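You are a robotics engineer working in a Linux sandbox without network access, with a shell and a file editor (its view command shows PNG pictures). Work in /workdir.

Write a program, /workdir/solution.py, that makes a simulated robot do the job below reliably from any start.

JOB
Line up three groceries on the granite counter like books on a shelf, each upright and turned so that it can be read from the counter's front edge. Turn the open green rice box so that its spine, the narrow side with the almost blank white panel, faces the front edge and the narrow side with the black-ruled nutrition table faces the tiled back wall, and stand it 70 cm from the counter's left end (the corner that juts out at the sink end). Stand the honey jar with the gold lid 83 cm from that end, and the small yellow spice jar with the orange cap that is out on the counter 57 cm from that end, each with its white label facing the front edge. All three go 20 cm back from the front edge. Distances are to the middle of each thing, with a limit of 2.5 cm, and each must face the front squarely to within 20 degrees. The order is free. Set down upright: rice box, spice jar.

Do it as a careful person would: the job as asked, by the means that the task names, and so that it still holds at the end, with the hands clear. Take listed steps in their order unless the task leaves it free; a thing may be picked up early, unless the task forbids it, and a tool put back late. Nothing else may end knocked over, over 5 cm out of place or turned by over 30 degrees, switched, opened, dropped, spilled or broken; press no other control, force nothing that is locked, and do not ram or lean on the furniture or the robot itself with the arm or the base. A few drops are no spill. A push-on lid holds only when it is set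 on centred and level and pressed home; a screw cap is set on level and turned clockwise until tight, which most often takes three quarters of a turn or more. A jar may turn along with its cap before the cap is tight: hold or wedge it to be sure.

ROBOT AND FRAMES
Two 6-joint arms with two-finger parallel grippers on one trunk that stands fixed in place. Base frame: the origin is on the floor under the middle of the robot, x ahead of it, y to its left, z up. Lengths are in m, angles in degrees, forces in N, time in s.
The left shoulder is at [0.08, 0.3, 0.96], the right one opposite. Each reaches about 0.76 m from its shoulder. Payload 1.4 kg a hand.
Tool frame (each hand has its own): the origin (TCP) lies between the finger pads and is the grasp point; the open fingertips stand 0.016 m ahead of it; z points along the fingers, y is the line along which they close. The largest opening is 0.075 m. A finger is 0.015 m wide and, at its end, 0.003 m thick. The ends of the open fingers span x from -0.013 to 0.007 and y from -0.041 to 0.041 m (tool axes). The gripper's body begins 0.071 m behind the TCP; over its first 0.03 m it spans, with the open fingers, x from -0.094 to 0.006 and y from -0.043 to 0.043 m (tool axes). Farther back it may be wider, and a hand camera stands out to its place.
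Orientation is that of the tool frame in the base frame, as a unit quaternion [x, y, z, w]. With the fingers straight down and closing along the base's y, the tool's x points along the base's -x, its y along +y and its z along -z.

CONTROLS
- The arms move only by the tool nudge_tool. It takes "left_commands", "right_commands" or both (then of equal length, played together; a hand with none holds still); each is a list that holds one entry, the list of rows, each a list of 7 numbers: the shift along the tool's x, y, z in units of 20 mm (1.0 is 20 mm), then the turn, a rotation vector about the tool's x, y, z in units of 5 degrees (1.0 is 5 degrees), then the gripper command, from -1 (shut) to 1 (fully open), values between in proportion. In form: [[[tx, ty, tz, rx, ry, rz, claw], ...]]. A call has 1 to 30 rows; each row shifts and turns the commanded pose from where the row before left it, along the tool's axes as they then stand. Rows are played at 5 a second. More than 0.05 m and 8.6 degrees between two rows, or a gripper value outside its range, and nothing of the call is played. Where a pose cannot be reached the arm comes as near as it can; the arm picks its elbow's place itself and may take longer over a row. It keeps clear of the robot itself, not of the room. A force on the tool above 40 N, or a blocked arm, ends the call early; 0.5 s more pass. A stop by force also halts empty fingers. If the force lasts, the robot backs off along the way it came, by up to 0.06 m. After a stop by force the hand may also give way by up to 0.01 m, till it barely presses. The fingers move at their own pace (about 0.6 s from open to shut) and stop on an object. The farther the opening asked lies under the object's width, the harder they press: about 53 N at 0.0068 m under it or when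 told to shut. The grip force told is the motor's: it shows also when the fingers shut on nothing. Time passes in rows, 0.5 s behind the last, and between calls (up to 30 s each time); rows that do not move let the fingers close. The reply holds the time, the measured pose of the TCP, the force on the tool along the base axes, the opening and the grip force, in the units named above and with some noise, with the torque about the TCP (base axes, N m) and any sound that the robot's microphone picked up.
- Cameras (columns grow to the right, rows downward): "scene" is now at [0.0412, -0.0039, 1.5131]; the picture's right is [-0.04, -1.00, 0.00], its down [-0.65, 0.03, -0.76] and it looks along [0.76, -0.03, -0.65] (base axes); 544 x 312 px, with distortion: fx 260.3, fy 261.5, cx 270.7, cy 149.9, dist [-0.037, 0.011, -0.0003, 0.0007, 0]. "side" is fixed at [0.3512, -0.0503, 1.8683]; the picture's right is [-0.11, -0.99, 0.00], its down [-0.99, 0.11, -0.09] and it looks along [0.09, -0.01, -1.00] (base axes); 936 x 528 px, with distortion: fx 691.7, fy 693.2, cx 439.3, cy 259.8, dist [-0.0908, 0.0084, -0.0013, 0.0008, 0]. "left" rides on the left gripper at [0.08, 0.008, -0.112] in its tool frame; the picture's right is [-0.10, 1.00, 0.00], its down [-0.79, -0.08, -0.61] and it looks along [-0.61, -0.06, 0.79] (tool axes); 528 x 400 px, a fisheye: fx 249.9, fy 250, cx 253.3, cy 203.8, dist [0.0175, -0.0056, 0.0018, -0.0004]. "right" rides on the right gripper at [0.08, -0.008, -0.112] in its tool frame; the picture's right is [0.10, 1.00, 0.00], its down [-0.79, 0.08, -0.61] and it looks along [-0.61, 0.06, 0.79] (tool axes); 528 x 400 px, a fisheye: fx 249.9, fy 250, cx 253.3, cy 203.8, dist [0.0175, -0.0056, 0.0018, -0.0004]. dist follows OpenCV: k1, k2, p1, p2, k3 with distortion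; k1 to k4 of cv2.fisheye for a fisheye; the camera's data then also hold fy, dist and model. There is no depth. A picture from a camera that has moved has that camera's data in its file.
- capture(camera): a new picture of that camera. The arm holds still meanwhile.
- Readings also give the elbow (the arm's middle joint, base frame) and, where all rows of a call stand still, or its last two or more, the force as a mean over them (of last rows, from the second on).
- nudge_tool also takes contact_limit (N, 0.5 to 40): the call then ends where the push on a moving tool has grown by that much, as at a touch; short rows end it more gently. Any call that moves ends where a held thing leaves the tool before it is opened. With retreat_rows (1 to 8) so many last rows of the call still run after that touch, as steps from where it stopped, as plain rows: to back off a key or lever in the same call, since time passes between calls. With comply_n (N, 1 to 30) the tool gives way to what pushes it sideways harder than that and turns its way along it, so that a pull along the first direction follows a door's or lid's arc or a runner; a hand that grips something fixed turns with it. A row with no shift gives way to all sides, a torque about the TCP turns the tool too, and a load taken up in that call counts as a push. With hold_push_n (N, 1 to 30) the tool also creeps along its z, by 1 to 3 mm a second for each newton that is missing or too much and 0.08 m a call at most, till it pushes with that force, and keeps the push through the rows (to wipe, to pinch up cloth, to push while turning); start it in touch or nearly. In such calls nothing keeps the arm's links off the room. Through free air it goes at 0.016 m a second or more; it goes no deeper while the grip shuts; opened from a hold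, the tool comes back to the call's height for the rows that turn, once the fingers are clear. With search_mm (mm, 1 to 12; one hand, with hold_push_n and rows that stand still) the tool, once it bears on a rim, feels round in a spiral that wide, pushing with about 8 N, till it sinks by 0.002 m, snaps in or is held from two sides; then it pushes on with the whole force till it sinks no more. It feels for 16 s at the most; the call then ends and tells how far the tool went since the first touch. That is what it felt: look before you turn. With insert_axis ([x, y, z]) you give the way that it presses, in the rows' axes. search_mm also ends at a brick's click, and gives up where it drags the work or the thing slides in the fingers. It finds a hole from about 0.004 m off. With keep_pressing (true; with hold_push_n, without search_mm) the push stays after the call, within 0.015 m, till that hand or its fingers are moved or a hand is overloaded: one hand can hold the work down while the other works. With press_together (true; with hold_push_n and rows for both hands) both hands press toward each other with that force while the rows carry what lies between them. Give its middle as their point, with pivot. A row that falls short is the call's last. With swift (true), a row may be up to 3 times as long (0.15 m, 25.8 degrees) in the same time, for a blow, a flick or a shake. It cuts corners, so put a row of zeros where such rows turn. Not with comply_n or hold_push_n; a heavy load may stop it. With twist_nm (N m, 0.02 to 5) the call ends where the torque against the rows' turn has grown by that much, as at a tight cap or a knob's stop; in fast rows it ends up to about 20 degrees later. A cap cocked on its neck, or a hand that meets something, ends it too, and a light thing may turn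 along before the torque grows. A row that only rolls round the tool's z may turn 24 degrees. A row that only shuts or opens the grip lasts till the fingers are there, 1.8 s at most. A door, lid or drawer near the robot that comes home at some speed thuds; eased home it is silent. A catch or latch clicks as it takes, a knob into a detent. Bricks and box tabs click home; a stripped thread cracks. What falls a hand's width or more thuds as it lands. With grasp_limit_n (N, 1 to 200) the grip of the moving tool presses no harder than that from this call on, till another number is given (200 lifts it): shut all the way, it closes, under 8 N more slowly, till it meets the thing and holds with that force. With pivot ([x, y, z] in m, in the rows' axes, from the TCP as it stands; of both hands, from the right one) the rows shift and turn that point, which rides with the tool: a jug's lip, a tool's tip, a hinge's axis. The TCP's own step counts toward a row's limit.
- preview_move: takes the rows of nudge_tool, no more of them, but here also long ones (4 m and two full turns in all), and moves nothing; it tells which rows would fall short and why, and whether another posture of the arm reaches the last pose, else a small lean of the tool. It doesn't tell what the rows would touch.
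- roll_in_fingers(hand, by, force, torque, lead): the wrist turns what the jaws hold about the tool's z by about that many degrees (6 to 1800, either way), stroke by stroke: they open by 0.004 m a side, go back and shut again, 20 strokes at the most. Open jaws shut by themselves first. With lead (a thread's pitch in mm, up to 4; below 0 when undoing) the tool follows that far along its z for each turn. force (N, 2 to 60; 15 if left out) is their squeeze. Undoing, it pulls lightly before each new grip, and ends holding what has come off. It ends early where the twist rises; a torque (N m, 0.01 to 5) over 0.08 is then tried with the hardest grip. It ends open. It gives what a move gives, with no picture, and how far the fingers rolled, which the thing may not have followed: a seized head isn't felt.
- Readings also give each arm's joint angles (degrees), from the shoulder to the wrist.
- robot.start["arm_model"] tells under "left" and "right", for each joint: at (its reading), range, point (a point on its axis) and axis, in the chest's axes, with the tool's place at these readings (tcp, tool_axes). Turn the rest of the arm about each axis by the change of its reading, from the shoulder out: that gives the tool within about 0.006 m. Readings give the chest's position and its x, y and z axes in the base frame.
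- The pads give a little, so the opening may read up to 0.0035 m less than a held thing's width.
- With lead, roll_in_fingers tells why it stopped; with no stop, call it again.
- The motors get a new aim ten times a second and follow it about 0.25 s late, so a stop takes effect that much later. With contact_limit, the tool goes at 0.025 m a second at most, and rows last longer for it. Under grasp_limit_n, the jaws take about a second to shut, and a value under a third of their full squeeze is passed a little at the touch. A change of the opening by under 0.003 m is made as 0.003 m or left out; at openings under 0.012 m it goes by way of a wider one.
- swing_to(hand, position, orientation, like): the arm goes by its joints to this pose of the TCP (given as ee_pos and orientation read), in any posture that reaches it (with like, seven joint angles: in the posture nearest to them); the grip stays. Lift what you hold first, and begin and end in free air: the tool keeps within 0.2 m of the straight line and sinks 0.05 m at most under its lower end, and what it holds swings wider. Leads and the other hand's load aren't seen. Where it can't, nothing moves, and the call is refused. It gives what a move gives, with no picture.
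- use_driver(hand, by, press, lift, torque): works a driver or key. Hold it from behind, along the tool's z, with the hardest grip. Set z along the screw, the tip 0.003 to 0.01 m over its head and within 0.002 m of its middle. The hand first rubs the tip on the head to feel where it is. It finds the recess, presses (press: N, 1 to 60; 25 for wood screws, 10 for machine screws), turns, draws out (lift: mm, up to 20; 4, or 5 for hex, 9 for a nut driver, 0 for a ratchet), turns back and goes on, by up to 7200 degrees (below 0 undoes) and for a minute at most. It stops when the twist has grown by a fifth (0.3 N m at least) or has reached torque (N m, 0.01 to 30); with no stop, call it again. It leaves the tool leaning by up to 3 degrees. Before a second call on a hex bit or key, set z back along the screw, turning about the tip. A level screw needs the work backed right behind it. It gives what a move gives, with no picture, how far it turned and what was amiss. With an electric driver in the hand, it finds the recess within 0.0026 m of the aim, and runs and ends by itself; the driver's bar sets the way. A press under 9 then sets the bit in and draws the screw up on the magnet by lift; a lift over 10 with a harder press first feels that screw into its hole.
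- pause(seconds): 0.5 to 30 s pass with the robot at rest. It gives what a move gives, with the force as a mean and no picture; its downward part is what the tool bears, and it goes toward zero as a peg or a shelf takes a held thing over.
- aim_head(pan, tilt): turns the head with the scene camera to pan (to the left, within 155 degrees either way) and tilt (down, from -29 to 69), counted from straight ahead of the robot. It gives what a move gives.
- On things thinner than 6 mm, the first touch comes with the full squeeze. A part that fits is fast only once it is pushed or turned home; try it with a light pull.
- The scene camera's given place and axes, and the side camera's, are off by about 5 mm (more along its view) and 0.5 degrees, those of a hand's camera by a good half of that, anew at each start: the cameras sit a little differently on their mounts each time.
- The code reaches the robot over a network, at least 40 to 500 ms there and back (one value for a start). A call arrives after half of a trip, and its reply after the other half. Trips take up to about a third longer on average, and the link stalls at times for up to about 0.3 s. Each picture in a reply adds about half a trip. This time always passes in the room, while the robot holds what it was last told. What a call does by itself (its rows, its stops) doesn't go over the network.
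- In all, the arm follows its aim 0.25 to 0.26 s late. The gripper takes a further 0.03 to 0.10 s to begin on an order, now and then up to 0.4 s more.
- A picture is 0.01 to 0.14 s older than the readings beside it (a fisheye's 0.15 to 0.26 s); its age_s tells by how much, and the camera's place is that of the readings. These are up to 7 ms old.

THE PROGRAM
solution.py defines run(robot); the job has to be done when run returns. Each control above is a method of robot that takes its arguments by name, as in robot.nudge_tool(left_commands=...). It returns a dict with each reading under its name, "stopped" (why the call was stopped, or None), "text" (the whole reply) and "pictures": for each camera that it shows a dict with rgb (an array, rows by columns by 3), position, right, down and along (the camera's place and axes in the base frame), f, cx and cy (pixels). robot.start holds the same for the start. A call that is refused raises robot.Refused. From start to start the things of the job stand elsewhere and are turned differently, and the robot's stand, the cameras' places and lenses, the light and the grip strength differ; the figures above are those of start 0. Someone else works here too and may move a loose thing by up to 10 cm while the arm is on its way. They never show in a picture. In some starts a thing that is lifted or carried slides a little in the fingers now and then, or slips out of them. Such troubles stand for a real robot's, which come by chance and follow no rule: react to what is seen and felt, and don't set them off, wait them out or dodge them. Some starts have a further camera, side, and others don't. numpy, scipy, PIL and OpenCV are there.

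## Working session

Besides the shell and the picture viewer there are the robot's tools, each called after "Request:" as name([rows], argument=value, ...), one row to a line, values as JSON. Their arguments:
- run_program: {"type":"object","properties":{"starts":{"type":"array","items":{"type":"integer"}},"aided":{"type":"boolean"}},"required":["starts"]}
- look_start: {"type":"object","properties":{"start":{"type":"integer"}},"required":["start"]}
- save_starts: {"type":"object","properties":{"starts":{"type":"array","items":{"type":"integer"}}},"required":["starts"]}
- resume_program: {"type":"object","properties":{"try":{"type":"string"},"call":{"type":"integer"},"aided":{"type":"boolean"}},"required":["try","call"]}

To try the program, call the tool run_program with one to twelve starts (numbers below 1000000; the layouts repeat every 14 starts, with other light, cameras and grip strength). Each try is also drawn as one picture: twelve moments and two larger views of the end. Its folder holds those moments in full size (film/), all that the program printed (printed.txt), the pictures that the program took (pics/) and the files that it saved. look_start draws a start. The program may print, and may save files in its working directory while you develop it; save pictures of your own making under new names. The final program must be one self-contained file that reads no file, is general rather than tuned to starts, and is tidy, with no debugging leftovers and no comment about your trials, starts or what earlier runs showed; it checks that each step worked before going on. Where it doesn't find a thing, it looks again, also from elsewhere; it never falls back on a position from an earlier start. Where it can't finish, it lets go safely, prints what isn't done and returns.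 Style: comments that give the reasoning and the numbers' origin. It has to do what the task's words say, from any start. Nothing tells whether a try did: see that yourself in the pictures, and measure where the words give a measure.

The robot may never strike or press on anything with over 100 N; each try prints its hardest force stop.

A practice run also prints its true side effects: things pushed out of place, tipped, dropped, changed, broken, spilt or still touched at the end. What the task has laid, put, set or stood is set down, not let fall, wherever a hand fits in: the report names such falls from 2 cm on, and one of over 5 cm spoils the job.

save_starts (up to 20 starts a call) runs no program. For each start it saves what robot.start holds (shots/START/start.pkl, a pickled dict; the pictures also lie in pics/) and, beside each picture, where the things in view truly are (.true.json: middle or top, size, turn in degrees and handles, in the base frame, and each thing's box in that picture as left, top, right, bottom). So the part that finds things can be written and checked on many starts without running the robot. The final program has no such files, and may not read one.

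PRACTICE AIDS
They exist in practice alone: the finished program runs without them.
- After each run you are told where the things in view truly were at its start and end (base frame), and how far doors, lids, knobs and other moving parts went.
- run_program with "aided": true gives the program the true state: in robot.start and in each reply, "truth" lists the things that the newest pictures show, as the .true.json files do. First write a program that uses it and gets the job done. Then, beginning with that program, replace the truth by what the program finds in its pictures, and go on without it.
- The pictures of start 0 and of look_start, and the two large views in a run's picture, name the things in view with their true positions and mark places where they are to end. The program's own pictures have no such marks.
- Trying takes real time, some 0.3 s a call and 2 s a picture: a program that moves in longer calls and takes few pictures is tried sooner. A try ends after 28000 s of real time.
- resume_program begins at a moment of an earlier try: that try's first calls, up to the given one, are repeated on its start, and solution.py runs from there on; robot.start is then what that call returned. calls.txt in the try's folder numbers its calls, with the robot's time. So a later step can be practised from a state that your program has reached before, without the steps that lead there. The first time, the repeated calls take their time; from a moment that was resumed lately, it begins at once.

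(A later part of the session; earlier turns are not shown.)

```bash
cd /workdir && for s in 3 22 25 5; do echo "=== $s"; cat runs/009_start$s/printed.txt | grep -v "reach\|transit\|located\|truth" | cut -c1-170; done
```

```text
=== 3
 12.7 corner [0.351 0.746 0.9  ] 0.057127251060235376
 12.7   glance rice box [ 0.477  0.002 88.3  ] 0.84 err 0.3 -1.2 -2
 12.7   glance honey jar [ 0.512 -0.302  0.   ] 0.63 err 1.1 -2.7 34
 12.7   glance spice jar [0.523 0.311 0.   ] 0.68 err 2.5 0.8 125
 12.7 rice box left az -92 -> 0 tilt 62 to [0.551 0.053] 180 via [0.514 0.028 0.5  ]
 36.9   glance rice box [ 0.477  0.002 89.2  ] 0.84 err -0.2 -1.2 -1
 36.9   glance honey jar [ 0.512 -0.301  0.   ] 0.63 err 1.1 -2.2 34
 36.9   glance spice jar [0.523 0.311 0.   ] 0.67 err 2.5 0.8 125
 39.0   inspect rice box [ 0.477  0.002 89.7  ] 0.5 err -0.2 -0.7 -0
 39.0   ruling 0.0029318419
 39.0 rice box left az -90 -> 0 tilt 62 to [0.551 0.053] 180 via [0.514 0.028 0.5  ]
 44.7   inspect rice box [ 0.477  0.002 89.3  ] 0.46 err -0.2 -0.7 -1
 44.7   ruling 0.010627037
 52.6   shut 0.0473 17.1 [ 2.113  1.743 -0.397]
 56.0      (moved long grain rice box [-0.001  0.002  0.015] 0.0 )
 62.7      (moved long grain rice box [ 0.076  0.05  -0.004] 90.0 )
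 63.8   carried [-1.061  2.162 -8.69 ] 0.0473
 65.7      (moved long grain rice box [0.    0.    0.007] 1.0 )
 67.2      (moved long grain rice box [-0.003  0.002 -0.012] 0.0 )
 67.2   down 4.8 [-1.7  2.2 -1.6] 0.0473
 68.5      (moved long grain rice box [ 0.     0.    -0.005] -1.0 )
 68.5   down -0.3 [-1.8   1.5  -0.29] 0.0473
 72.1   press -4.0 [-0.9  1.1 -3.7] 0.0473
 79.3   inspect rice box [   0.545    0.061 -174.815] 0.3 err -4.0 4.0 5
 79.3   ruling 0.0031494997
 79.3 rice box left az 5 -> 0 tilt 62 to [0.551 0.053] 180 via [0.548 0.057 0.5  ]
 83.4   inspect rice box [   0.547    0.058 -178.315] 0.29 err -1.5 0.5 2
 83.4   ruling 0.00525713
 89.3   shut 0.0476 16.3 [ 0.947 -0.272  1.448]
 93.2      (moved long grain rice box [-0.004  0.002  0.009] 0.0 )
 94.7      (moved long grain rice box [0.001 0.    0.004] 1.0 )
 95.7      (moved long grain rice box [ 0.001 -0.004  0.002] -2.0 )
 96.9   carried [-3.393  1.105 -1.503] 0.0473
 98.6      (moved long grain rice box [ 0.004 -0.001  0.004] 0.0 )
 99.8      (moved long grain rice box [ 0.     0.    -0.003] 0.0 )
101.3      (moved long grain rice box [-0.002  0.001 -0.012] 0.0 )
101.3   down 6.4 [-1.7  0.9 -1.5] 0.0473
102.5      (moved long grain rice box [ 0.002 -0.001 -0.003] 0.0 )
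102.5   down 2.5 [-0.2   -0.3    2.497] 0.0473
106.2   press -1.0 [-2.  -1.5 -3.5] 0.0473
113.8   inspect rice box [   0.548    0.046 -187.423] 0.29 err -2.1 -7.4 -6
113.8   ruling 0.0028965941
113.8 honey jar right az 57 -> -10 tilt 50 to [ 0.551 -0.077] 235 via [ 0.532 -0.189  0.5  ]
131.3   glance rice box [ 0.547  0.051 -1.2  ] 0.42 err -2.6 -2.4 -0
131.3   glance honey jar [ 0.512 -0.301  0.   ] 0.62 err 1.1 -1.7 34
131.3   glance spice jar [0.523 0.31  0.   ] 0.67 err 2.5 0.3 125
133.2   inspect honey jar [ 0.514 -0.297] 324.0 0.69 err 3.1 1.8 -2 0.248
133.2 honey jar right az 59 -> -10 tilt 50 to [ 0.551 -0.077] 255 via [ 0.533 -0.187  0.5  ]
136.9   inspect honey jar [ 0.516 -0.291] 325.0 0.6 err 4.6 7.8 -1 0.196
140.9   shut 0.0686 28.8 [ 0.565 -0.708  0.788]
144.1      (moved honey jar [-0.002  0.001  0.012] 0.0 )
145.6      (moved honey jar [0.001 0.    0.005] 0.0 )
151.8      (moved honey jar [ 0.031  0.224 -0.006] -68.0 )
153.0   carried [-1.658  0.078 -6.41 ] 0.0686
154.7      (moved honey jar [ 0.    -0.001  0.003] -1.0 )
155.8      (moved honey jar [0.002 0.001 0.004] 0.0 )
157.3      (moved honey jar [ 0.001  0.001 -0.008] 0.0 )
157.3   down 10.3 [0.8 0.2 2.3] 0.0686
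158.9      (moved honey jar [ 0.     0.    -0.006] 0.0 )
158.9   down 4.6 [1.2  0.   4.59] 0.0686
162.1      (moved honey jar [-0.001  0.    -0.004] 0.0 )
162.1   press -1.5 [-1.6 -0.8 -6.1] 0.0686
163.1   press -1.7 [ 0.2 -0.3 -0.2] 0.0686
170.3   inspect honey jar [ 0.546 -0.075] 256.0 0.66 err 2.7 -2.3 -1 0.234
170.3 honey jar right az 76 -> 0 tilt 50 to [ 0.551 -0.077] 180 via [ 0.549 -0.076  0.5  ]
175.8   glance rice box [ 0.547  0.051 -1.5  ] 0.42 err -2.6 -2.4 -0
175.8   glance honey jar [ 0.546 -0.073  0.   ] 0.57 err 2.7 -0.3 103
175.8   glance spice jar [0.524 0.311 0.   ] 0.68 err 3.0 0.8 125
177.8   inspect honey jar [ 0.543 -0.072] 259.0 0.69 err -0.3 0.7 2 0.248
177.8 honey jar right az 79 -> 0 tilt 50 to [ 0.551 -0.077] 180 via [ 0.547 -0.074  0.5  ]
181.5   inspect honey jar [ 0.545 -0.064] 258.0 0.44 err 1.7 9.2 1 0.204
186.7   shut 0.0683 28.4 [ 1.575 -1.065 -0.143]
190.0      (moved honey jar [-0.002 -0.001  0.015] 0.0 )
195.7      (moved honey jar [-0.001 -0.003 -0.004] -78.0 )
196.8   carried [-0.77  -0.597 -7.526] 0.0683
198.6      (moved honey jar [0.001 0.001 0.007] 0.0 )
200.1      (moved honey jar [-0.001 -0.001 -0.01 ] 0.0 )
200.1   down 7.0 [-0.5 -2.   0.1] 0.0683
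201.6      (moved honey jar [ 0.     0.    -0.007] 0.0 )
201.6   down -0.4 [ 0.    -1.7   -0.426] 0.0683
204.9   press -2.6 [-1.   0.2 -2.2] 0.0683
211.9   inspect honey jar [ 0.542 -0.079] 176.0 0.78 err 2.2 -1.9 -2 0.232
211.9 honey jar right az 6 -> 10 tilt 50 to [ 0.551 -0.077] 180 via [ 0.547 -0.078  0.5  ]
215.4   inspect honey jar [ 0.549 -0.076] 180.0 0.74 err 9.2 0.6 2 0.2
219.5   shut 0.0678 29.2 [ 0.095 -0.242  0.919]
223.2      (moved honey jar [-0.001 -0.001  0.01 ] 0.0 )
228.9      (moved honey jar [ 0.001 -0.001  0.003] 5.0 )
230.1   carried [-0.681 -1.354 -1.914] 0.0678
231.6      (moved honey jar [0.003 0.    0.001] -1.0 )
233.2      (moved honey jar [ 0.     0.    -0.006] 0.0 )
233.2   down 11.0 [ 0.4 -0.5  3.4] 0.0678
235.0      (moved honey jar [-0.001 -0.001 -0.008] 0.0 )
235.0   down 2.8 [-1.    -0.7    2.786] 0.0678
238.6   press -1.4 [-1.4 -0.9 -4.2] 0.0678
239.7   press -1.6 [ 0.   0.  -0.2] 0.0678
246.9   inspect honey jar [ 0.544 -0.081] 181.0 0.78 err 3.2 -1.0 -1 0.233
246.9 spice jar left az -14 -> -65 tilt 50 to [0.551 0.183] 180 via [0.537 0.247 0.5  ]
262.2   glance rice box [ 0.547  0.05  -1.9  ] 0.42 err -2.6 -2.9 -1
262.2   glance honey jar [ 0.545 -0.08   0.   ] 0.62 err 3.7 -0.0 178
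262.2   glance spice jar [0.522 0.31  0.   ] 0.59 err 1.5 0.3 125
264.1   inspect spice jar [0.524 0.307] 225.0 0.74 err 3.5 -2.7 -10 0.246
264.1 spice jar left az -20 -> -65 tilt 50 to [0.551 0.183] 180 via [0.538 0.245 0.5  ]
267.6   inspect spice jar [0.532 0.304] 220.0 0.79 err 11.0 -5.7 -15 0.202
272.8   shut 0.0403 25.6 [ 1.347 -0.797  0.879]
275.0      (moved spice jar [-0.003  0.     0.012] 0.0 )
276.5      (moved spice jar [ 0.    -0.001  0.005] -1.0 )
280.0      (moved spice jar [ 0.025 -0.11   0.005] -44.0 )
281.1   carried [-1.046  1.727  4.594] 0.0403
284.2      (moved spice jar [ 0.     0.    -0.009] 0.0 )
284.2   down 11.3 [-0.3  0.5  0.8] 0.0403
285.5      (moved spice jar [-0.001  0.    -0.011] 0.0 )
285.5   down 0.8 [-0.7 -0.2  0.3] 0.0403
286.6   down 1.7 [0.5   0.5   1.694] 0.0403
288.4   press -0.0 [-0.9 -0.4 -1.7] 0.0403
295.0   inspect spice jar [0.545 0.193] 184.0 0.77 err 1.4 -4.0 -6 0.23
295.0 spice jar left az -61 -> -65 tilt 50 to [0.551 0.183] 180 via [0.548 0.188 0.5  ]
298.4   inspect spice jar [0.551 0.182] 178.0 0.77 err 7.4 -14.5 -12 0.205
303.7   shut 0.04 26.7 [ 0.557 -0.858  1.623]
305.8      (moved spice jar [-0.002  0.001  0.015] -1.0 )
307.1      (moved spice jar [ 0.    -0.001  0.003] -4.0 )
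308.3   carried [-2.242 -2.162  0.998] 0.04
311.4      (moved spice jar [-0.001  0.    -0.01 ] 0.0 )
311.4   down 9.1 [-0.9 -0.2 -0.3] 0.04
312.6      (moved spice jar [ 0.002  0.    -0.008] 0.0 )
312.6   down 1.4 [ 0.7   -0.3    1.398] 0.04
314.1   press 0.7 [-0.7 -1.  -0.7] 0.04
320.7   inspect spice jar [0.545 0.193] 179.0 0.76 err 1.7 -3.9 -7 0.231
320.7 spice jar left az -66 -> -65 tilt 50 to [0.551 0.183] 180 via [0.548 0.188 0.5  ]
324.1   inspect spice jar [0.548 0.184] 175.0 0.76 err 5.2 -13.4 -11 0.205
330.5   shut 0.0403 27.4 [2.682 0.524 2.883]
332.6      (moved spice jar [-0.003 -0.001  0.01 ] 0.0 )
333.9      (moved spice jar [0.001 0.    0.004] 0.0 )
334.9      (moved spice jar [0.003 0.    0.003] 1.0 )
336.1   carried [0.224 1.251 0.367] 0.0403
339.1      (moved spice jar [ 0.001 -0.001 -0.008] 0.0 )
339.1   down 10.9 [1.3 0.  1.8] 0.0403
340.6      (moved spice jar [ 0.001  0.    -0.009] 0.0 )
340.6   down 1.9 [ 1.6   -0.1    1.867] 0.0403
342.2   press 1.1 [-0.6  0.3 -0.8] 0.0403
349.2   inspect spice jar [0.546 0.192] 178.0 0.76 err 0.7 -3.5 -9 0.232
349.2 spice jar left az -62 -> -60 tilt 50 to [0.551 0.183] 180 via [0.548 0.188 0.5  ]
352.7   inspect spice jar [0.551 0.183] 177.0 0.77 err 6.2 -13.0 -10 0.206
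358.1   shut 0.0403 26.8 [ 1.23  -0.554  2.05 ]
360.1      (moved spice jar [-0.002  0.     0.011] 0.0 )
361.2      (moved spice jar [0.    0.    0.003] 0.0 )
362.5      (moved spice jar [ 0.     0.    -0.004] 2.0 )
363.7   carried [-0.808 -0.277 -7.031] 0.0403
367.1      (moved spice jar [ 0.    -0.001  0.003] -1.0 )
369.0      (moved spice jar [ 0.    0.   -0.01] 0.0 )
369.0   down 6.3 [-0.1  0.1 -0.3] 0.0403
370.3      (moved spice jar [-0.001 -0.001 -0.004] 0.0 )
370.3   down 2.0 [-0.4   -0.5    1.969] 0.0403
372.2   press 0.4 [-0.1  1.  -1.6] 0.0403
378.7   inspect spice jar [0.543 0.19 ] 183.0 0.75 err 2.3 -4.0 -6 0.232
378.7 spice jar left az -62 -> -65 tilt 50 to [0.551 0.183] 180 via [0.547 0.187 0.5  ]
382.3   inspect spice jar [0.548 0.179] 178.0 0.77 err 7.3 -14.5 -11 0.206
387.6   shut 0.0398 28.6 [ 1.693 -0.951  1.684]
389.7      (moved spice jar [-0.004  0.     0.011] 0.0 )
392.3      (moved spice jar [0.001 0.    0.008] -1.0 )
393.6      (moved spice jar [ 0.001  0.    -0.003] 0.0 )
394.8      (moved spice jar [0.002 0.001 0.004] -3.0 )
396.0   carried [-1.403 -3.474  2.927] 0.0398
399.1      (moved spice jar [-0.001  0.    -0.009] 1.0 )
399.1   down 14.3 [-0.5 -1.4  0.9] 0.0398
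400.7      (moved spice jar [ 0.     0.001 -0.01 ] -1.0 )
400.7   down 3.8 [-0.3  0.2  0.4] 0.0398
402.2      (moved spice jar [ 0.001  0.    -0.003] 0.0 )
402.2   down 1.0 [-0.3   -1.5    1.027] 0.0398
403.9   press 0.5 [ 0.  -0.2 -0.5] 0.0398
410.8   inspect spice jar [0.546 0.193] 179.0 0.78 err 1.9 -4.9 -7 0.23
410.8 END 410.8
=== 22
 13.4 corner [0.349 0.647 0.9  ] 0.03418176308318041
 13.4   glance rice box [ 0.5   -0.105 87.   ] 0.76 err -1.4 0.5 -3
 13.4   glance honey jar [ 0.552 -0.247  0.   ] 0.76 err 2.7 0.5 -150
 13.4   glance spice jar [0.573 0.234 0.   ] 0.64 err 0.9 2.5 35
 13.4 rice box left az -93 -> 0 tilt 70 to [ 0.55  -0.046] 180 via [ 0.525 -0.075  0.5  ]
 41.9   glance rice box [ 0.506 -0.103 93.2  ] 0.72 err 5.1 2.0 3
 41.9   glance honey jar [ 0.552 -0.247  0.   ] 0.76 err 2.7 0.5 -150
 41.9   glance spice jar [0.573 0.234 0.   ] 0.64 err 0.9 2.5 35
 44.4   inspect rice box [ 0.499 -0.103 88.7  ] 0.39 err -1.9 2.0 -1
 44.4   ruling 0.005415626
 44.4 rice box left az -91 -> 0 tilt 70 to [ 0.55  -0.046] 180 via [ 0.524 -0.074  0.5  ]
 49.4   inspect rice box [ 0.499 -0.103 88.2  ] 0.38 err -1.9 2.5 -2
 49.4   ruling 0.003723161
 57.9   shut 0.0474 17.2 [ 2.176  0.105 -2.272]
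 61.6      (moved long grain rice box [-0.002  0.002  0.017] 0.0 )
 65.7      (moved long grain rice box [ 0.021  0.028 -0.011] 45.0 )
 69.6      (moved long grain rice box [0.023 0.026 0.013] 45.0 )
 71.0   carried [-0.83  -0.335 -0.772] 0.0474
 74.5      (moved long grain rice box [ 0.     0.001 -0.01 ] 1.0 )
 74.5   down 7.3 [0.1 1.4 0. ] 0.0474
 76.0      (moved long grain rice box [ 0.     0.    -0.004] 0.0 )
 76.0   down 3.4 [-1.     0.1    3.428] 0.0474
 79.8      (moved long grain rice box [-0.002 -0.001 -0.004] -1.0 )
 79.8   press -3.0 [-2.   0.  -6.4] 0.0474
 81.1   press -3.4 [ 0.2  0.3 -0.4] 0.0474
 85.3      (moved long grain rice box [ 0.     0.003 -0.001] 0.0 )
 89.5   inspect rice box [   0.539   -0.046 -182.174] 0.28 err -2.5 -0.3 -2
 89.5   ruling 0.0053499937
 89.5 rice box left az -2 -> 0 tilt 70 to [ 0.55  -0.046] 180 via [ 0.544 -0.046  0.5  ]
 96.2   inspect rice box [   0.539   -0.045 -181.674] 0.25 err -2.0 0.7 -2
 96.2   ruling 0.00570911
102.8   shut 0.0474 16.8 [2.228 1.681 3.989]
107.3      (moved long grain rice box [-0.003 -0.003  0.014] -1.0 )
108.8      (moved long grain rice box [ 0.008 -0.004  0.   ] 1.0 )
110.2   carried [-0.599 -1.624  2.489] 0.0474
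114.0      (moved long grain rice box [ 0.     0.    -0.005] 0.0 )
114.0   down 15.9 [-0.1 -1.1  4.1] 0.0474
115.7      (moved long grain rice box [ 0.002 -0.001 -0.01 ] 0.0 )
115.7   down 6.2 [ 0.8 -1.3  4.4] 0.0474
117.3   down 6.0 [ 2.1   -3.4    5.989] 0.0474
121.4   press 3.3 [-1.6 -1.3 -2.7] 0.0474
129.4   inspect rice box [   0.548   -0.052 -179.185] 0.27 err -1.5 2.6 1
129.4   ruling 0.005428972
129.4 honey jar right az -7 -> 20 tilt 50 to [ 0.55  -0.176] 180 via [ 0.551 -0.211  0.5  ]
148.5   glance rice box [  0.547  -0.051 182.6  ] 0.42 err -3.0 3.6 3
148.5   glance honey jar [ 0.549 -0.252  0.   ] 0.19 err -0.3 -4.0 -150
148.5   glance spice jar [0.573 0.234 0.   ] 0.64 err 0.9 2.5 35
151.0   inspect honey jar [ 0.55  -0.248] 147.0 0.77 err 0.7 -0.5 -3 0.227
151.0 honey jar right az -13 -> 20 tilt 50 to [ 0.55  -0.176] 180 via [ 0.55  -0.212  0.5  ]
154.8   inspect honey jar [ 0.558 -0.249] 151.0 0.73 err 9.2 -1.0 1 0.198
159.6   shut 0.0675 26.4 [-0.071 -3.695  1.399]
163.5      (moved honey jar [0.    0.004 0.01 ] 0.0 )
168.1      (moved honey jar [-0.01   0.066  0.006] 32.0 )
169.5   carried [-2.232  1.115 -0.155] 0.0675
171.8      (moved honey jar [ 0.003  0.002 -0.001] 2.0 )
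173.4      (moved honey jar [ 0.    -0.001 -0.007] 0.0 )
173.4   down 10.5 [-0.6  0.2  2.2] 0.0675
175.3      (moved honey jar [ 0.001  0.    -0.007] 0.0 )
175.3   down 3.6 [ 0.7   -0.3    3.645] 0.0675
179.0   press -0.5 [-0.8  0.1 -4.1] 0.0675
180.1   press -0.8 [-0.1  0.3 -0.3] 0.0675
188.1   inspect honey jar [ 0.545 -0.173] 184.0 0.76 err 1.8 0.8 -2 0.236
188.1 spice jar left az 45 -> -75 tilt 50 to [0.549 0.084] 205 via [0.561 0.159 0.5  ]
206.7   glance rice box [  0.547  -0.053 180.5  ] 0.41 err -2.5 1.6 0
206.7   glance honey jar [ 0.544 -0.176  0.   ] 0.64 err 0.8 -2.2 174
206.7   glance spice jar [0.53  0.214 0.   ] 0.12 err -41.6 -17.5 35
209.2   inspect spice jar [0.574 0.234] 319.0 0.8 err 2.4 3.0 -6 0.251
209.2 spice jar left az 54 -> -85 tilt 58 to [0.549 0.084] 180 via [0.562 0.159 0.5  ]
215.0   glance rice box [ 0.547 -0.052  1.5  ] 0.41 err -3.0 2.6 2
215.0   glance honey jar [ 0.544 -0.176  0.   ] 0.65 err 0.8 -2.2 174
215.0   glance spice jar [0.531 0.214 0.   ] 0.11 err -40.6 -17.0 35
217.5   inspect spice jar [0.578 0.242] 318.0 0.72 err 6.4 10.5 -7 0.246
217.5 spice jar left az 53 -> -80 tilt 58 to [0.549 0.084] 185 via [0.564 0.163 0.5  ]
223.4   inspect spice jar [0.579 0.241] 318.0 0.64 err 6.9 10.0 -7 0.185
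230.9   shut 0.0408 30.2 [ 0.289 -1.153 -0.965]
233.2      (moved spice jar [0.   0.   0.02] 0.0 )
238.2      (moved spice jar [-0.021 -0.065 -0.006] -65.0 )
243.3      (moved spice jar [-0.001 -0.068  0.006] -67.0 )
244.7   carried [4.062 5.284 1.909] 0.0408
247.1      (moved spice jar [-0.005 -0.006  0.003] -1.0 )
250.0      (moved spice jar [ 0.    0.   -0.01] 0.0 )
250.0   down 12.1 [-0.8  0.1  0.6] 0.0408
251.5      (moved spice jar [ 0.     0.    -0.011] 0.0 )
< truncated lines 257-359 >
...4  4.44 ] 0.0676
248.7      (moved honey jar [ 0.002 -0.003  0.001] -1.0 )
250.1      (moved honey jar [ 0.001  0.    -0.004] 0.0 )
250.1   down 19.9 [0.7 1.2 5.2] 0.0676
252.0      (moved honey jar [-0.001 -0.001 -0.009] 0.0 )
252.0   down 11.2 [-0.1 -0.9  6.5] 0.0676
253.8      (moved honey jar [ 0.     0.    -0.003] 0.0 )
253.8   down 8.3 [-0.1   1.    8.34] 0.0676
257.4      (moved honey jar [-0.003 -0.001 -0.006] 0.0 )
257.4   press -0.3 [-3.4 -1.4 -8.6] 0.0676
258.7   press -0.5 [ 0.  -0.3 -0.2] 0.0676
265.5   inspect honey jar [ 0.54  -0.179] 186.0 0.76 err -1.6 2.9 4 0.236
265.5 honey jar right az 21 -> 15 tilt 50 to [ 0.549 -0.176] 180 via [ 0.545 -0.177  0.5  ]
268.9   inspect honey jar [ 0.548 -0.178] 184.0 0.72 err 5.9 4.4 2 0.201
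273.1   shut 0.0678 27.4 [-0.555  2.063  1.002]
276.9      (moved honey jar [ 0.    -0.002  0.009] 0.0 )
282.2   carried [ 0.483 -2.799 -4.785] 0.0678
283.8      (moved honey jar [0.    0.004 0.001] 0.0 )
286.5      (moved honey jar [ 0.     0.    -0.004] 0.0 )
286.5   down 11.7 [-0.1 -0.1  4.8] 0.0678
288.3      (moved honey jar [ 0.     0.    -0.004] 0.0 )
288.3   down 7.3 [ 0.5   -0.2    7.315] 0.0678
291.8      (moved honey jar [-0.003 -0.001 -0.007] 0.0 )
291.8   press -2.2 [-4.2 -0.7 -9.5] 0.0678
293.0   press -2.7 [ 0.1 -0.3 -0.5] 0.0678
299.6   inspect honey jar [ 0.539 -0.18 ] 174.0 0.74 err -1.0 -0.4 -2 0.234
299.6 honey jar right az 9 -> 15 tilt 50 to [ 0.549 -0.176] 180 via [ 0.544 -0.178  0.5  ]
304.4   inspect honey jar [ 0.544 -0.178] 178.0 0.72 err 4.0 2.1 2 0.196
308.4   shut 0.0676 27.3 [ 0.57  -0.387  2.177]
312.2      (moved honey jar [-0.001  0.     0.007] 0.0 )
313.9      (moved honey jar [ 0.    -0.001  0.004] 0.0 )
315.1      (moved honey jar [0.006 0.004 0.009] 6.0 )
316.2   carried [0.661 1.806 4.68 ] 0.0676
319.5      (moved honey jar [ 0.001  0.    -0.005] 0.0 )
319.5   down 19.0 [0.6 0.1 4.9] 0.0676
321.4      (moved honey jar [-0.001  0.    -0.008] 0.0 )
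321.4   down 11.0 [0.3 0.2 6.9] 0.0676
323.2      (moved honey jar [ 0.001 -0.001 -0.003] 0.0 )
323.2   down 7.7 [ 1.1  -0.4   7.68] 0.0676
326.8      (moved honey jar [-0.001 -0.001 -0.005] 0.0 )
326.8   press 0.5 [-2.3  0.  -7.2] 0.0676
327.9   press 0.1 [ 0.   0.  -0.4] 0.0676
334.7   inspect honey jar [ 0.545 -0.181] 179.0 0.78 err -0.2 -0.2 -3 0.236
334.7 spice jar left az -58 -> -20 tilt 50 to [0.549 0.084] 180 via [0.534 0.153 0.5  ]
347.6   glance rice box [ 0.542 -0.043  7.5  ] 0.31 err -5.2 5.4 6
347.6   glance honey jar [ 0.547 -0.18   0.   ] 0.64 err 2.3 0.8 178
347.6   glance spice jar [0.518 0.222 0.   ] 0.63 err 2.0 1.7 -133
349.5   inspect spice jar [0.516 0.216] 131.0 0.72 err 0.0 -3.8 -2 0.24
349.5 spice jar left az -59 -> -10 tilt 50 to [0.549 0.084] 180 via [0.532 0.15  0.5  ]
354.0   inspect spice jar [0.521 0.207] 118.0 0.75 err 5.0 -12.8 -15 0.2
359.1      (moved spice jar [-0.003 -0.002  0.   ] -4.0 )
359.1   shut 0.0403 30.7 [ 0.674 -0.354 -1.783]
361.3      (moved spice jar [-0.003  0.     0.015] 0.0 )
362.7      (moved spice jar [0.001 0.    0.003] 0.0 )
367.0      (moved spice jar [ 0.018 -0.137  0.012] 49.0 )
368.1   carried [-3.193 -1.403 11.88 ] 0.0403
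370.0      (moved spice jar [0.002 0.001 0.003] 0.0 )
372.4      (moved spice jar [-0.002  0.001 -0.003] 0.0 )
373.9      (moved spice jar [ 0.     0.    -0.009] 0.0 )
373.9   down 21.5 [0.1 0.8 1.1] 0.0403
375.5      (moved spice jar [ 0.    0.   -0.01] 0.0 )
375.5   down 11.3 [-0.2 -0.3  0.9] 0.0403
377.2      (moved spice jar [ 0.    0.   -0.01] 0.0 )
377.2   down 1.8 [0.3 0.6 1.4] 0.0403
378.4   down 1.4 [-0.4  -0.9   1.38] 0.0403
380.4   press -1.1 [-0.6  1.3 -2.5] 0.0403
387.1   inspect spice jar [0.532 0.082] 177.0 0.72 err 1.7 -0.3 -1 0.228
387.1 spice jar left az -13 -> -10 tilt 50 to [0.549 0.084] 180 via [0.54  0.083 0.5  ]
390.3   inspect spice jar [0.539 0.079] 172.0 0.75 err 8.7 -3.3 -6 0.2
395.6      (moved spice jar [-0.001 -0.004  0.   ] -1.0 )
395.6   shut 0.041 26.4 [0.322 0.63  2.51 ]
397.8      (moved spice jar [-0.002  0.001  0.007] 0.0 )
399.4      (moved spice jar [0.    0.    0.004] 0.0 )
401.9      (moved spice jar [0.01  0.002 0.009] 2.0 )
403.1   carried [-0.389 -0.174  6.282] 0.041
406.6      (moved spice jar [ 0.     0.    -0.006] -1.0 )
406.6   down 18.9 [0.4 0.  3.5] 0.041
408.4      (moved spice jar [ 0.     0.    -0.008] 0.0 )
408.4   down 11.4 [ 0.1 -0.5  6. ] 0.041
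410.2      (moved spice jar [ 0.     0.    -0.006] 0.0 )
410.2   down 4.9 [ 0.5   -0.4    4.882] 0.041
412.3      (moved spice jar [ 0.     0.    -0.003] 0.0 )
412.3   press 1.2 [-1.1  1.4 -3.7] 0.041
418.7   inspect spice jar [0.539 0.081] 177.0 0.72 err 2.2 -0.6 -3 0.236
418.7 spice jar left az -13 -> -10 tilt 50 to [0.549 0.084] 180 via [0.544 0.083 0.5  ]
422.2   inspect spice jar [0.545 0.08 ] 174.0 0.76 err 8.2 -2.1 -6 0.199
427.2      (moved spice jar [-0.001 -0.003  0.   ] -2.0 )
427.2   shut 0.0412 26.6 [0.545 0.617 1.267]
429.4      (moved spice jar [-0.002  0.002  0.008] 0.0 )
431.1      (moved spice jar [0.001 0.    0.007] 0.0 )
432.1      (moved spice jar [0.002 0.004 0.001] 3.0 )
433.2   carried [-1.791  2.925 -1.482] 0.0412
435.0      (moved spice jar [ 0.001 -0.002  0.005] 0.0 )
437.4      (moved spice jar [ 0.    -0.001 -0.004] 0.0 )
439.1      (moved spice jar [-0.001  0.001 -0.012] 0.0 )
439.1   down 6.5 [-0.7  0.8 -2.6] 0.0412
440.3      (moved spice jar [ 0.001 -0.001 -0.006] 0.0 )
440.3   down 0.4 [0.6   0.1   0.418] 0.0412
442.2   press -0.1 [ 0.5  0.1 -0.5] 0.0412
448.8   inspect spice jar [0.543 0.082] 181.0 0.73 err 2.5 -0.4 0 0.235
457.5   glance rice box [ 0.542 -0.043  6.8  ] 0.31 err -5.2 4.9 5
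457.5   glance honey jar [ 0.547 -0.18   0.   ] 0.63 err 2.3 0.8 178
457.5   glance spice jar [0.543 0.084 0.   ] 0.57 err 3.0 1.6 179
457.5 END 457.5
=== 5
 12.3 corner [0.351 0.745 0.9  ] 0.06764401464348184
 12.3   glance rice box [ 0.472  0.024 96.7  ] 0.8 err 3.0 0.8 7
 12.3   glance honey jar [ 0.524 -0.128  0.   ] 0.64 err 2.7 -2.1 -77
 12.3   glance spice jar [0.527 0.328 0.   ] 0.68 err 3.7 0.9 -175
 12.3 rice box left az -83 -> 0 tilt 62 to [0.551 0.052] 180 via [0.512 0.038 0.5  ]
 34.4   glance rice box [ 0.473  0.024 95.6  ] 0.81 err 4.0 0.8 6
 34.4   glance honey jar [ 0.523 -0.129  0.   ] 0.65 err 2.2 -3.1 -77
 34.4   glance spice jar [0.525 0.326 0.   ] 0.49 err 2.2 -0.6 -175
 36.1   inspect rice box [ 0.474  0.024 95.1  ] 0.46 err 5.0 0.8 5
 36.1   ruling 0.0035465246
 36.1 rice box left az -85 -> 0 tilt 62 to [0.551 0.052] 180 via [0.513 0.038 0.5  ]
 39.7   inspect rice box [ 0.474  0.023 94.   ] 0.42 err 4.5 0.3 4
 39.7   ruling 0.006850437
 45.2   shut 0.048 16.4 [-1.945 -2.159  0.685]
 48.4      (moved long grain rice box [0.001 0.003 0.015] 0.0 )
 54.7      (moved long grain rice box [ 0.077  0.023 -0.002] 85.0 )
 55.8   carried [-5.541 -3.399 -5.78 ] 0.048
 60.2      (moved long grain rice box [-0.001  0.001 -0.008] 0.0 )
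 60.2   down 9.7 [-1.8  0.   1.9] 0.048
 61.7      (moved long grain rice box [ 0.001 -0.001 -0.007] 0.0 )
 61.7   down 2.8 [-0.5   0.8   2.82] 0.048
 65.8      (moved long grain rice box [-0.002 -0.001 -0.003] 1.0 )
 65.8   press -2.5 [-3.5 -2.6 -5.3] 0.0476
 66.7   press -2.6 [-0.2 -0.4 -0.1] 0.0476
 74.0   inspect rice box [   0.544    0.044 -187.072] 0.31 err -3.8 -5.5 -5
 74.0   ruling 0.004096039
 74.0 rice box left az -7 -> 0 tilt 62 to [0.551 0.052] 180 via [0.548 0.048 0.5  ]
 78.7   inspect rice box [   0.547    0.049 -181.572] 0.31 err -0.8 -0.5 0
 78.7   ruling 0.007057562
 85.5   shut 0.0472 16.5 [ 0.063 -1.248  2.413]
 89.5      (moved long grain rice box [-0.003  0.001  0.006] 0.0 )
 91.5      (moved long grain rice box [-0.003 -0.001 -0.005] 1.0 )
 91.5 STOP time_s: 91.5
left_ee_pos: [0.5463, 0.0466, 1.075]
left_orientation: [0.008, 0.83, -0.014, 0.558]
left_ft_force: [2.5, -0.8, -0.2]
left_ft_torque: [-0.12, 0.0, -0.06]
left_grip_width: 0.0429
left_grasp_force: 14.8
left_joint angles: [35.4, 19.8, 0.0, 83.4, 12.8, 120.6, 14.9]
left_elbow: [0.149, 0.2369, 1.2079]
right_ee_pos: [0.0973, -0.7023, 1.0616]
right_orientation: [0.638, 0.707, -0.205, 0.224]
right_ft_force: [0.4, 1.0, -0.3]
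right_ft_torque: [0.02, 0.03, 0.0]
right_grip_width: 0.0749
right_grasp_force: 0.1
right_joint angles: [-84.7, 7.9, 0.0, 81.8, 54.9, 89.9, -0.6]
right_elbow: [0.065, -0.3561, 1.222]
left joints allow a turn about the tool's z of: [130.0, -100.0]
chest position: [0.0002, -0.0001, 0.9601]
chest axes: [[1.0, 0.0, -0.0001], [0.0, 1.0, 0.0], [0.0001, 0.0, 1.0]]
head pan, tilt: [0.0, 50.0]
stopped in row 5 (left hand): the held thing left the tool; the commanded pose is now the measured one
 95.0      (moved long grain rice box [ 0.003 -0.002 -0.001] 0.0 )
 95.0   down 52.5 [ 3.7  1.1 10.1] 0.0425
 98.8   press 49.4 [ 0.1  0.8 -3.1] 0.0425
the left arm was stopped: stopped in row 5 (left hand): the held thing left the tool; the commanded pose is now the measured one
104.1 rice box left az -1 -> 0 tilt 62 to [0.551 0.052] 180 via [0.556 0.05  0.5  ]
108.3   glance rice box [ 0.45   0.095 -4.9  ] 0.08 err -96.0 47.3 -4
108.3   glance honey jar [ 0.523 -0.129  0.   ] 0.64 err 2.2 -3.1 -77
108.3   glance spice jar [0.536 0.334 0.   ] 0.37 err 13.2 7.4 -175
110.0   inspect rice box [   0.547    0.045 -183.069] 0.27 err 0.5 -2.7 -2
110.0   ruling 0.003625569
110.0 honey jar right az -34 -> 70 tilt 50 to [ 0.552 -0.078] 180 via [ 0.538 -0.103  0.5  ]
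128.7   glance rice box [0.543 0.049 2.4  ] 0.39 err -3.0 1.3 3
128.7   glance honey jar [ 0.498 -0.131  0.   ] 0.09 err -22.8 -4.6 -77
128.7   glance spice jar [0.527 0.328 0.   ] 0.68 err 3.7 0.9 -175
130.3   inspect honey jar [ 0.525 -0.127] 78.0 0.7 err 3.7 -1.1 1 0.233
130.3 honey jar right az -32 -> 70 tilt 50 to [ 0.552 -0.078] 180 via [ 0.538 -0.103  0.5  ]
134.9   inspect honey jar [ 0.532 -0.133] 77.0 0.69 err 10.7 -6.6 0 0.2
138.8   shut 0.0671 28.4 [-0.159 -0.314  1.977]
142.0      (moved honey jar [0.001 0.001 0.017] 0.0 )
146.9      (moved honey jar [ 0.004  0.021 -0.013] -308.0 )
150.5      (moved honey jar [0.022 0.018 0.01 ] 49.0 )
151.6   carried [ 0.242  1.984 -3.072] 0.0671
153.1      (moved honey jar [ 0.001 -0.001 -0.003] 1.0 )
155.3      (moved honey jar [ 0.    -0.001  0.003] 0.0 )
156.6      (moved honey jar [ 0.    0.   -0.01] 0.0 )
156.6   down 5.8 [-0.6  0.  -1.1] 0.0671
157.8      (moved honey jar [ 0.     0.    -0.003] 0.0 )
157.8   down 2.8 [0.2   0.    2.828] 0.0671
160.8   press 0.3 [-0.8 -0.2 -2.5] 0.0671
166.9   inspect honey jar [ 0.549 -0.089] 178.0 0.69 err 1.2 0.3 -1 0.23
166.9 honey jar right az 63 -> 65 tilt 50 to [ 0.552 -0.078] 180 via [ 0.55  -0.083  0.5  ]
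171.3   inspect FAILED honey jar [ 0.565 -0.041  0.   ] 0.38
173.3 honey jar right az 13 -> 15 tilt 50 to [ 0.552 -0.078] 180 via [ 0.55  -0.083  0.5  ]
176.9   glance rice box [0.543 0.048 1.4  ] 0.4 err -3.0 0.3 2
176.9   glance honey jar [ 0.553 -0.091  0.   ] 0.23 err 4.7 -1.7 -179
176.9   glance spice jar [0.527 0.328 0.   ] 0.68 err 3.7 0.9 -175
178.5   inspect honey jar [ 0.551 -0.091] 177.0 0.79 err 2.7 -1.7 -2 0.241
178.5 honey jar right az 12 -> 15 tilt 50 to [ 0.552 -0.078] 180 via [ 0.551 -0.084  0.5  ]
181.6   inspect honey jar [ 0.558 -0.088] 180.0 0.74 err 9.7 1.3 1 0.2
185.3   shut 0.0675 28.2 [ 0.486 -0.425  1.928]
189.3      (moved honey jar [0.    0.    0.009] 0.0 )
192.0      (moved honey jar [-0.005  0.009  0.   ] 3.0 )
193.0   carried [ 1.565 -1.129 -5.591] 0.0675
198.4      (moved honey jar [-0.001  0.001 -0.007] 0.0 )
198.4   down 8.7 [ 0.2 -1.   2.3] 0.0675
200.0      (moved honey jar [ 0.    -0.001 -0.004] 0.0 )
200.0   down 4.6 [-0.6    0.4    4.609] 0.0675
203.5      (moved honey jar [-0.002  0.    -0.003] 0.0 )
203.5   press -1.5 [-2.6 -1.2 -6.1] 0.0675
204.5   press -2.0 [-0.1 -0.3 -0.5] 0.0675
210.8   inspect honey jar [ 0.542 -0.082] 179.0 0.77 err 2.4 -1.7 -3 0.233
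210.8 honey jar right az 14 -> 15 tilt 50 to [ 0.552 -0.078] 180 via [ 0.547 -0.08   0.5  ]
213.9   inspect honey jar [ 0.549 -0.079] 184.0 0.74 err 9.4 1.3 2 0.2
217.9   shut 0.0675 29.0 [-0.064  0.124 -0.318]
221.6      (moved honey jar [0.   0.   0.01] 0.0 )
225.5      (moved honey jar [0.    0.001 0.005] 1.0 )
226.6   carried [-1.618  0.039  0.366] 0.0675
227.8      (moved honey jar [0.003 0.    0.002] -1.0 )
229.2      (moved honey jar [ 0.001  0.    -0.006] 0.0 )
229.2   down 15.2 [0.4 0.8 4.2] 0.0675
231.0      (moved honey jar [-0.001  0.    -0.007] 0.0 )
231.0   down 7.9 [ 0.4 -0.1  6.9] 0.0675
232.7   down 7.6 [0.6   0.8   7.566] 0.0675
236.3      (moved honey jar [-0.003 -0.001 -0.008] 0.0 )
236.3   press -2.9 [ -3.7  -0.8 -10.5] 0.0675
237.5   press -3.2 [-0.1 -0.2 -0.3] 0.0675
243.8   inspect honey jar [ 0.545 -0.081] 180.0 0.77 err 2.7 -1.5 -2 0.233
243.8 spice jar left az -47 -> -45 tilt 50 to [0.551 0.182] 180 via [0.539 0.255 0.5  ]
257.8   glance rice box [0.543 0.049 2.4  ] 0.41 err -3.0 1.3 3
257.8   glance honey jar [ 0.546 -0.081  0.   ] 0.63 err 3.7 -1.5 178
257.8   glance spice jar [0.527 0.328 0.   ] 0.68 err 3.7 0.9 -175
259.4   inspect spice jar [0.527 0.323] 175.0 0.75 err 3.7 -3.6 0 0.251
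259.4 spice jar left az -50 -> -45 tilt 50 to [0.551 0.182] 180 via [0.539 0.253 0.5  ]
262.7   inspect spice jar [0.533 0.313] 164.0 0.75 err 10.2 -14.1 -11 0.205
267.5   shut 0.0394 26.5 [ 0.034 -0.822 -1.967]
269.8      (moved spice jar [-0.002 -0.001  0.013] 0.0 )
271.2      (moved spice jar [0.    0.001 0.006] 0.0 )
274.1      (moved spice jar [ 0.019 -0.131  0.004] 5.0 )
275.2   carried [-0.399 -0.008  2.384] 0.0394
277.9      (moved spice jar [ 0.    -0.001 -0.006] 0.0 )
277.9   down 14.5 [ 0.2 -1.   3.2] 0.0394
279.7      (moved spice jar [ 0.001  0.001 -0.009] 0.0 )
279.7   down 6.1 [0.9 0.3 4.8] 0.0394
281.2   down 3.5 [ 0.4   -0.4    3.484] 0.0394
283.0      (moved spice jar [-0.006  0.001 -0.006] 0.0 )
283.0   press -3.1 [-5.3  1.4 -6.6] 0.0394
283.9   press -3.0 [-0.3 -1.   0.1] 0.0394
290.3   inspect spice jar [0.536 0.191] 174.0 0.75 err 2.1 -4.0 -5 0.229
290.3 spice jar left az -51 -> -45 tilt 50 to [0.551 0.182] 180 via [0.544 0.186 0.5  ]
293.2   inspect spice jar [0.542 0.184] 171.0 0.75 err 7.6 -10.5 -8 0.204
297.9   shut 0.0398 27.2 [ 1.181 -0.649  2.486]
300.2      (moved spice jar [-0.002  0.     0.01 ] 0.0 )
301.6      (moved spice jar [-0.001  0.     0.004] 0.0 )
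302.8      (moved spice jar [ 0.011 -0.005  0.   ] 6.0 )
303.8   carried [ 1.146 -2.06  -1.457] 0.0398
305.1      (moved spice jar [-0.003  0.001 -0.001] 0.0 )
306.5      (moved spice jar [ 0.004 -0.001  0.004] 0.0 )
308.0      (moved spice jar [ 0.001  0.    -0.006] 0.0 )
308.0   down 12.9 [ 0.5 -0.2  3.3] 0.0398
309.6      (moved spice jar [-0.001  0.    -0.009] 0.0 )
309.6   down 4.1 [-0.2   -0.7    4.143] 0.0398
311.4   press 1.0 [-1.4  0.7 -3.1] 0.0398
317.6   inspect spice jar [0.544 0.186] 178.0 0.73 err 2.0 -3.9 -7 0.234
324.2   glance rice box [0.543 0.049 2.4  ] 0.41 err -3.0 1.3 3
324.2   glance honey jar [ 0.546 -0.081  0.   ] 0.62 err 3.7 -1.0 178
324.2   glance spice jar [0.545 0.191 0.   ] 0.61 err 3.0 1.1 175
324.2 END 324.2
```

```bash
cd /workdir && cat dev/mont.py; R=runs/009_start27/pics; python3 dev/mont.py /tmp/m.png 2 1.3 $R/068_left.png $R/080_left.png $R/089_scene.png $R/091_right.png
```

```text
import sys
from PIL import Image, ImageDraw
# usage: mont.py out cols scale files...
out,cols,sc=sys.argv[1],int(sys.argv[2]),float(sys.argv[3])
ims=[]
for f in sys.argv[4:]:
    i=Image.open(f).convert('RGB')
    if f.endswith(('_left.png','_right.png')): i=i.rotate(180)
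    i=i.resize((int(i.width*sc),int(i.height*sc)),Image.LANCZOS)
    ImageDraw.Draw(i).text((2,2),f.replace('runs/','').replace('/pics',''),fill=(255,255,0))
    ims.append(i)
W=max(i.width for i in ims);H=max(i.height for i in ims)
M=Image.new('RGB',(W*cols,H*((len(ims)+cols-1)//cols)))
for k,i in enumerate(ims): M.paste(i,((k%cols)*W,(k//cols)*H))
M.save(out)
```

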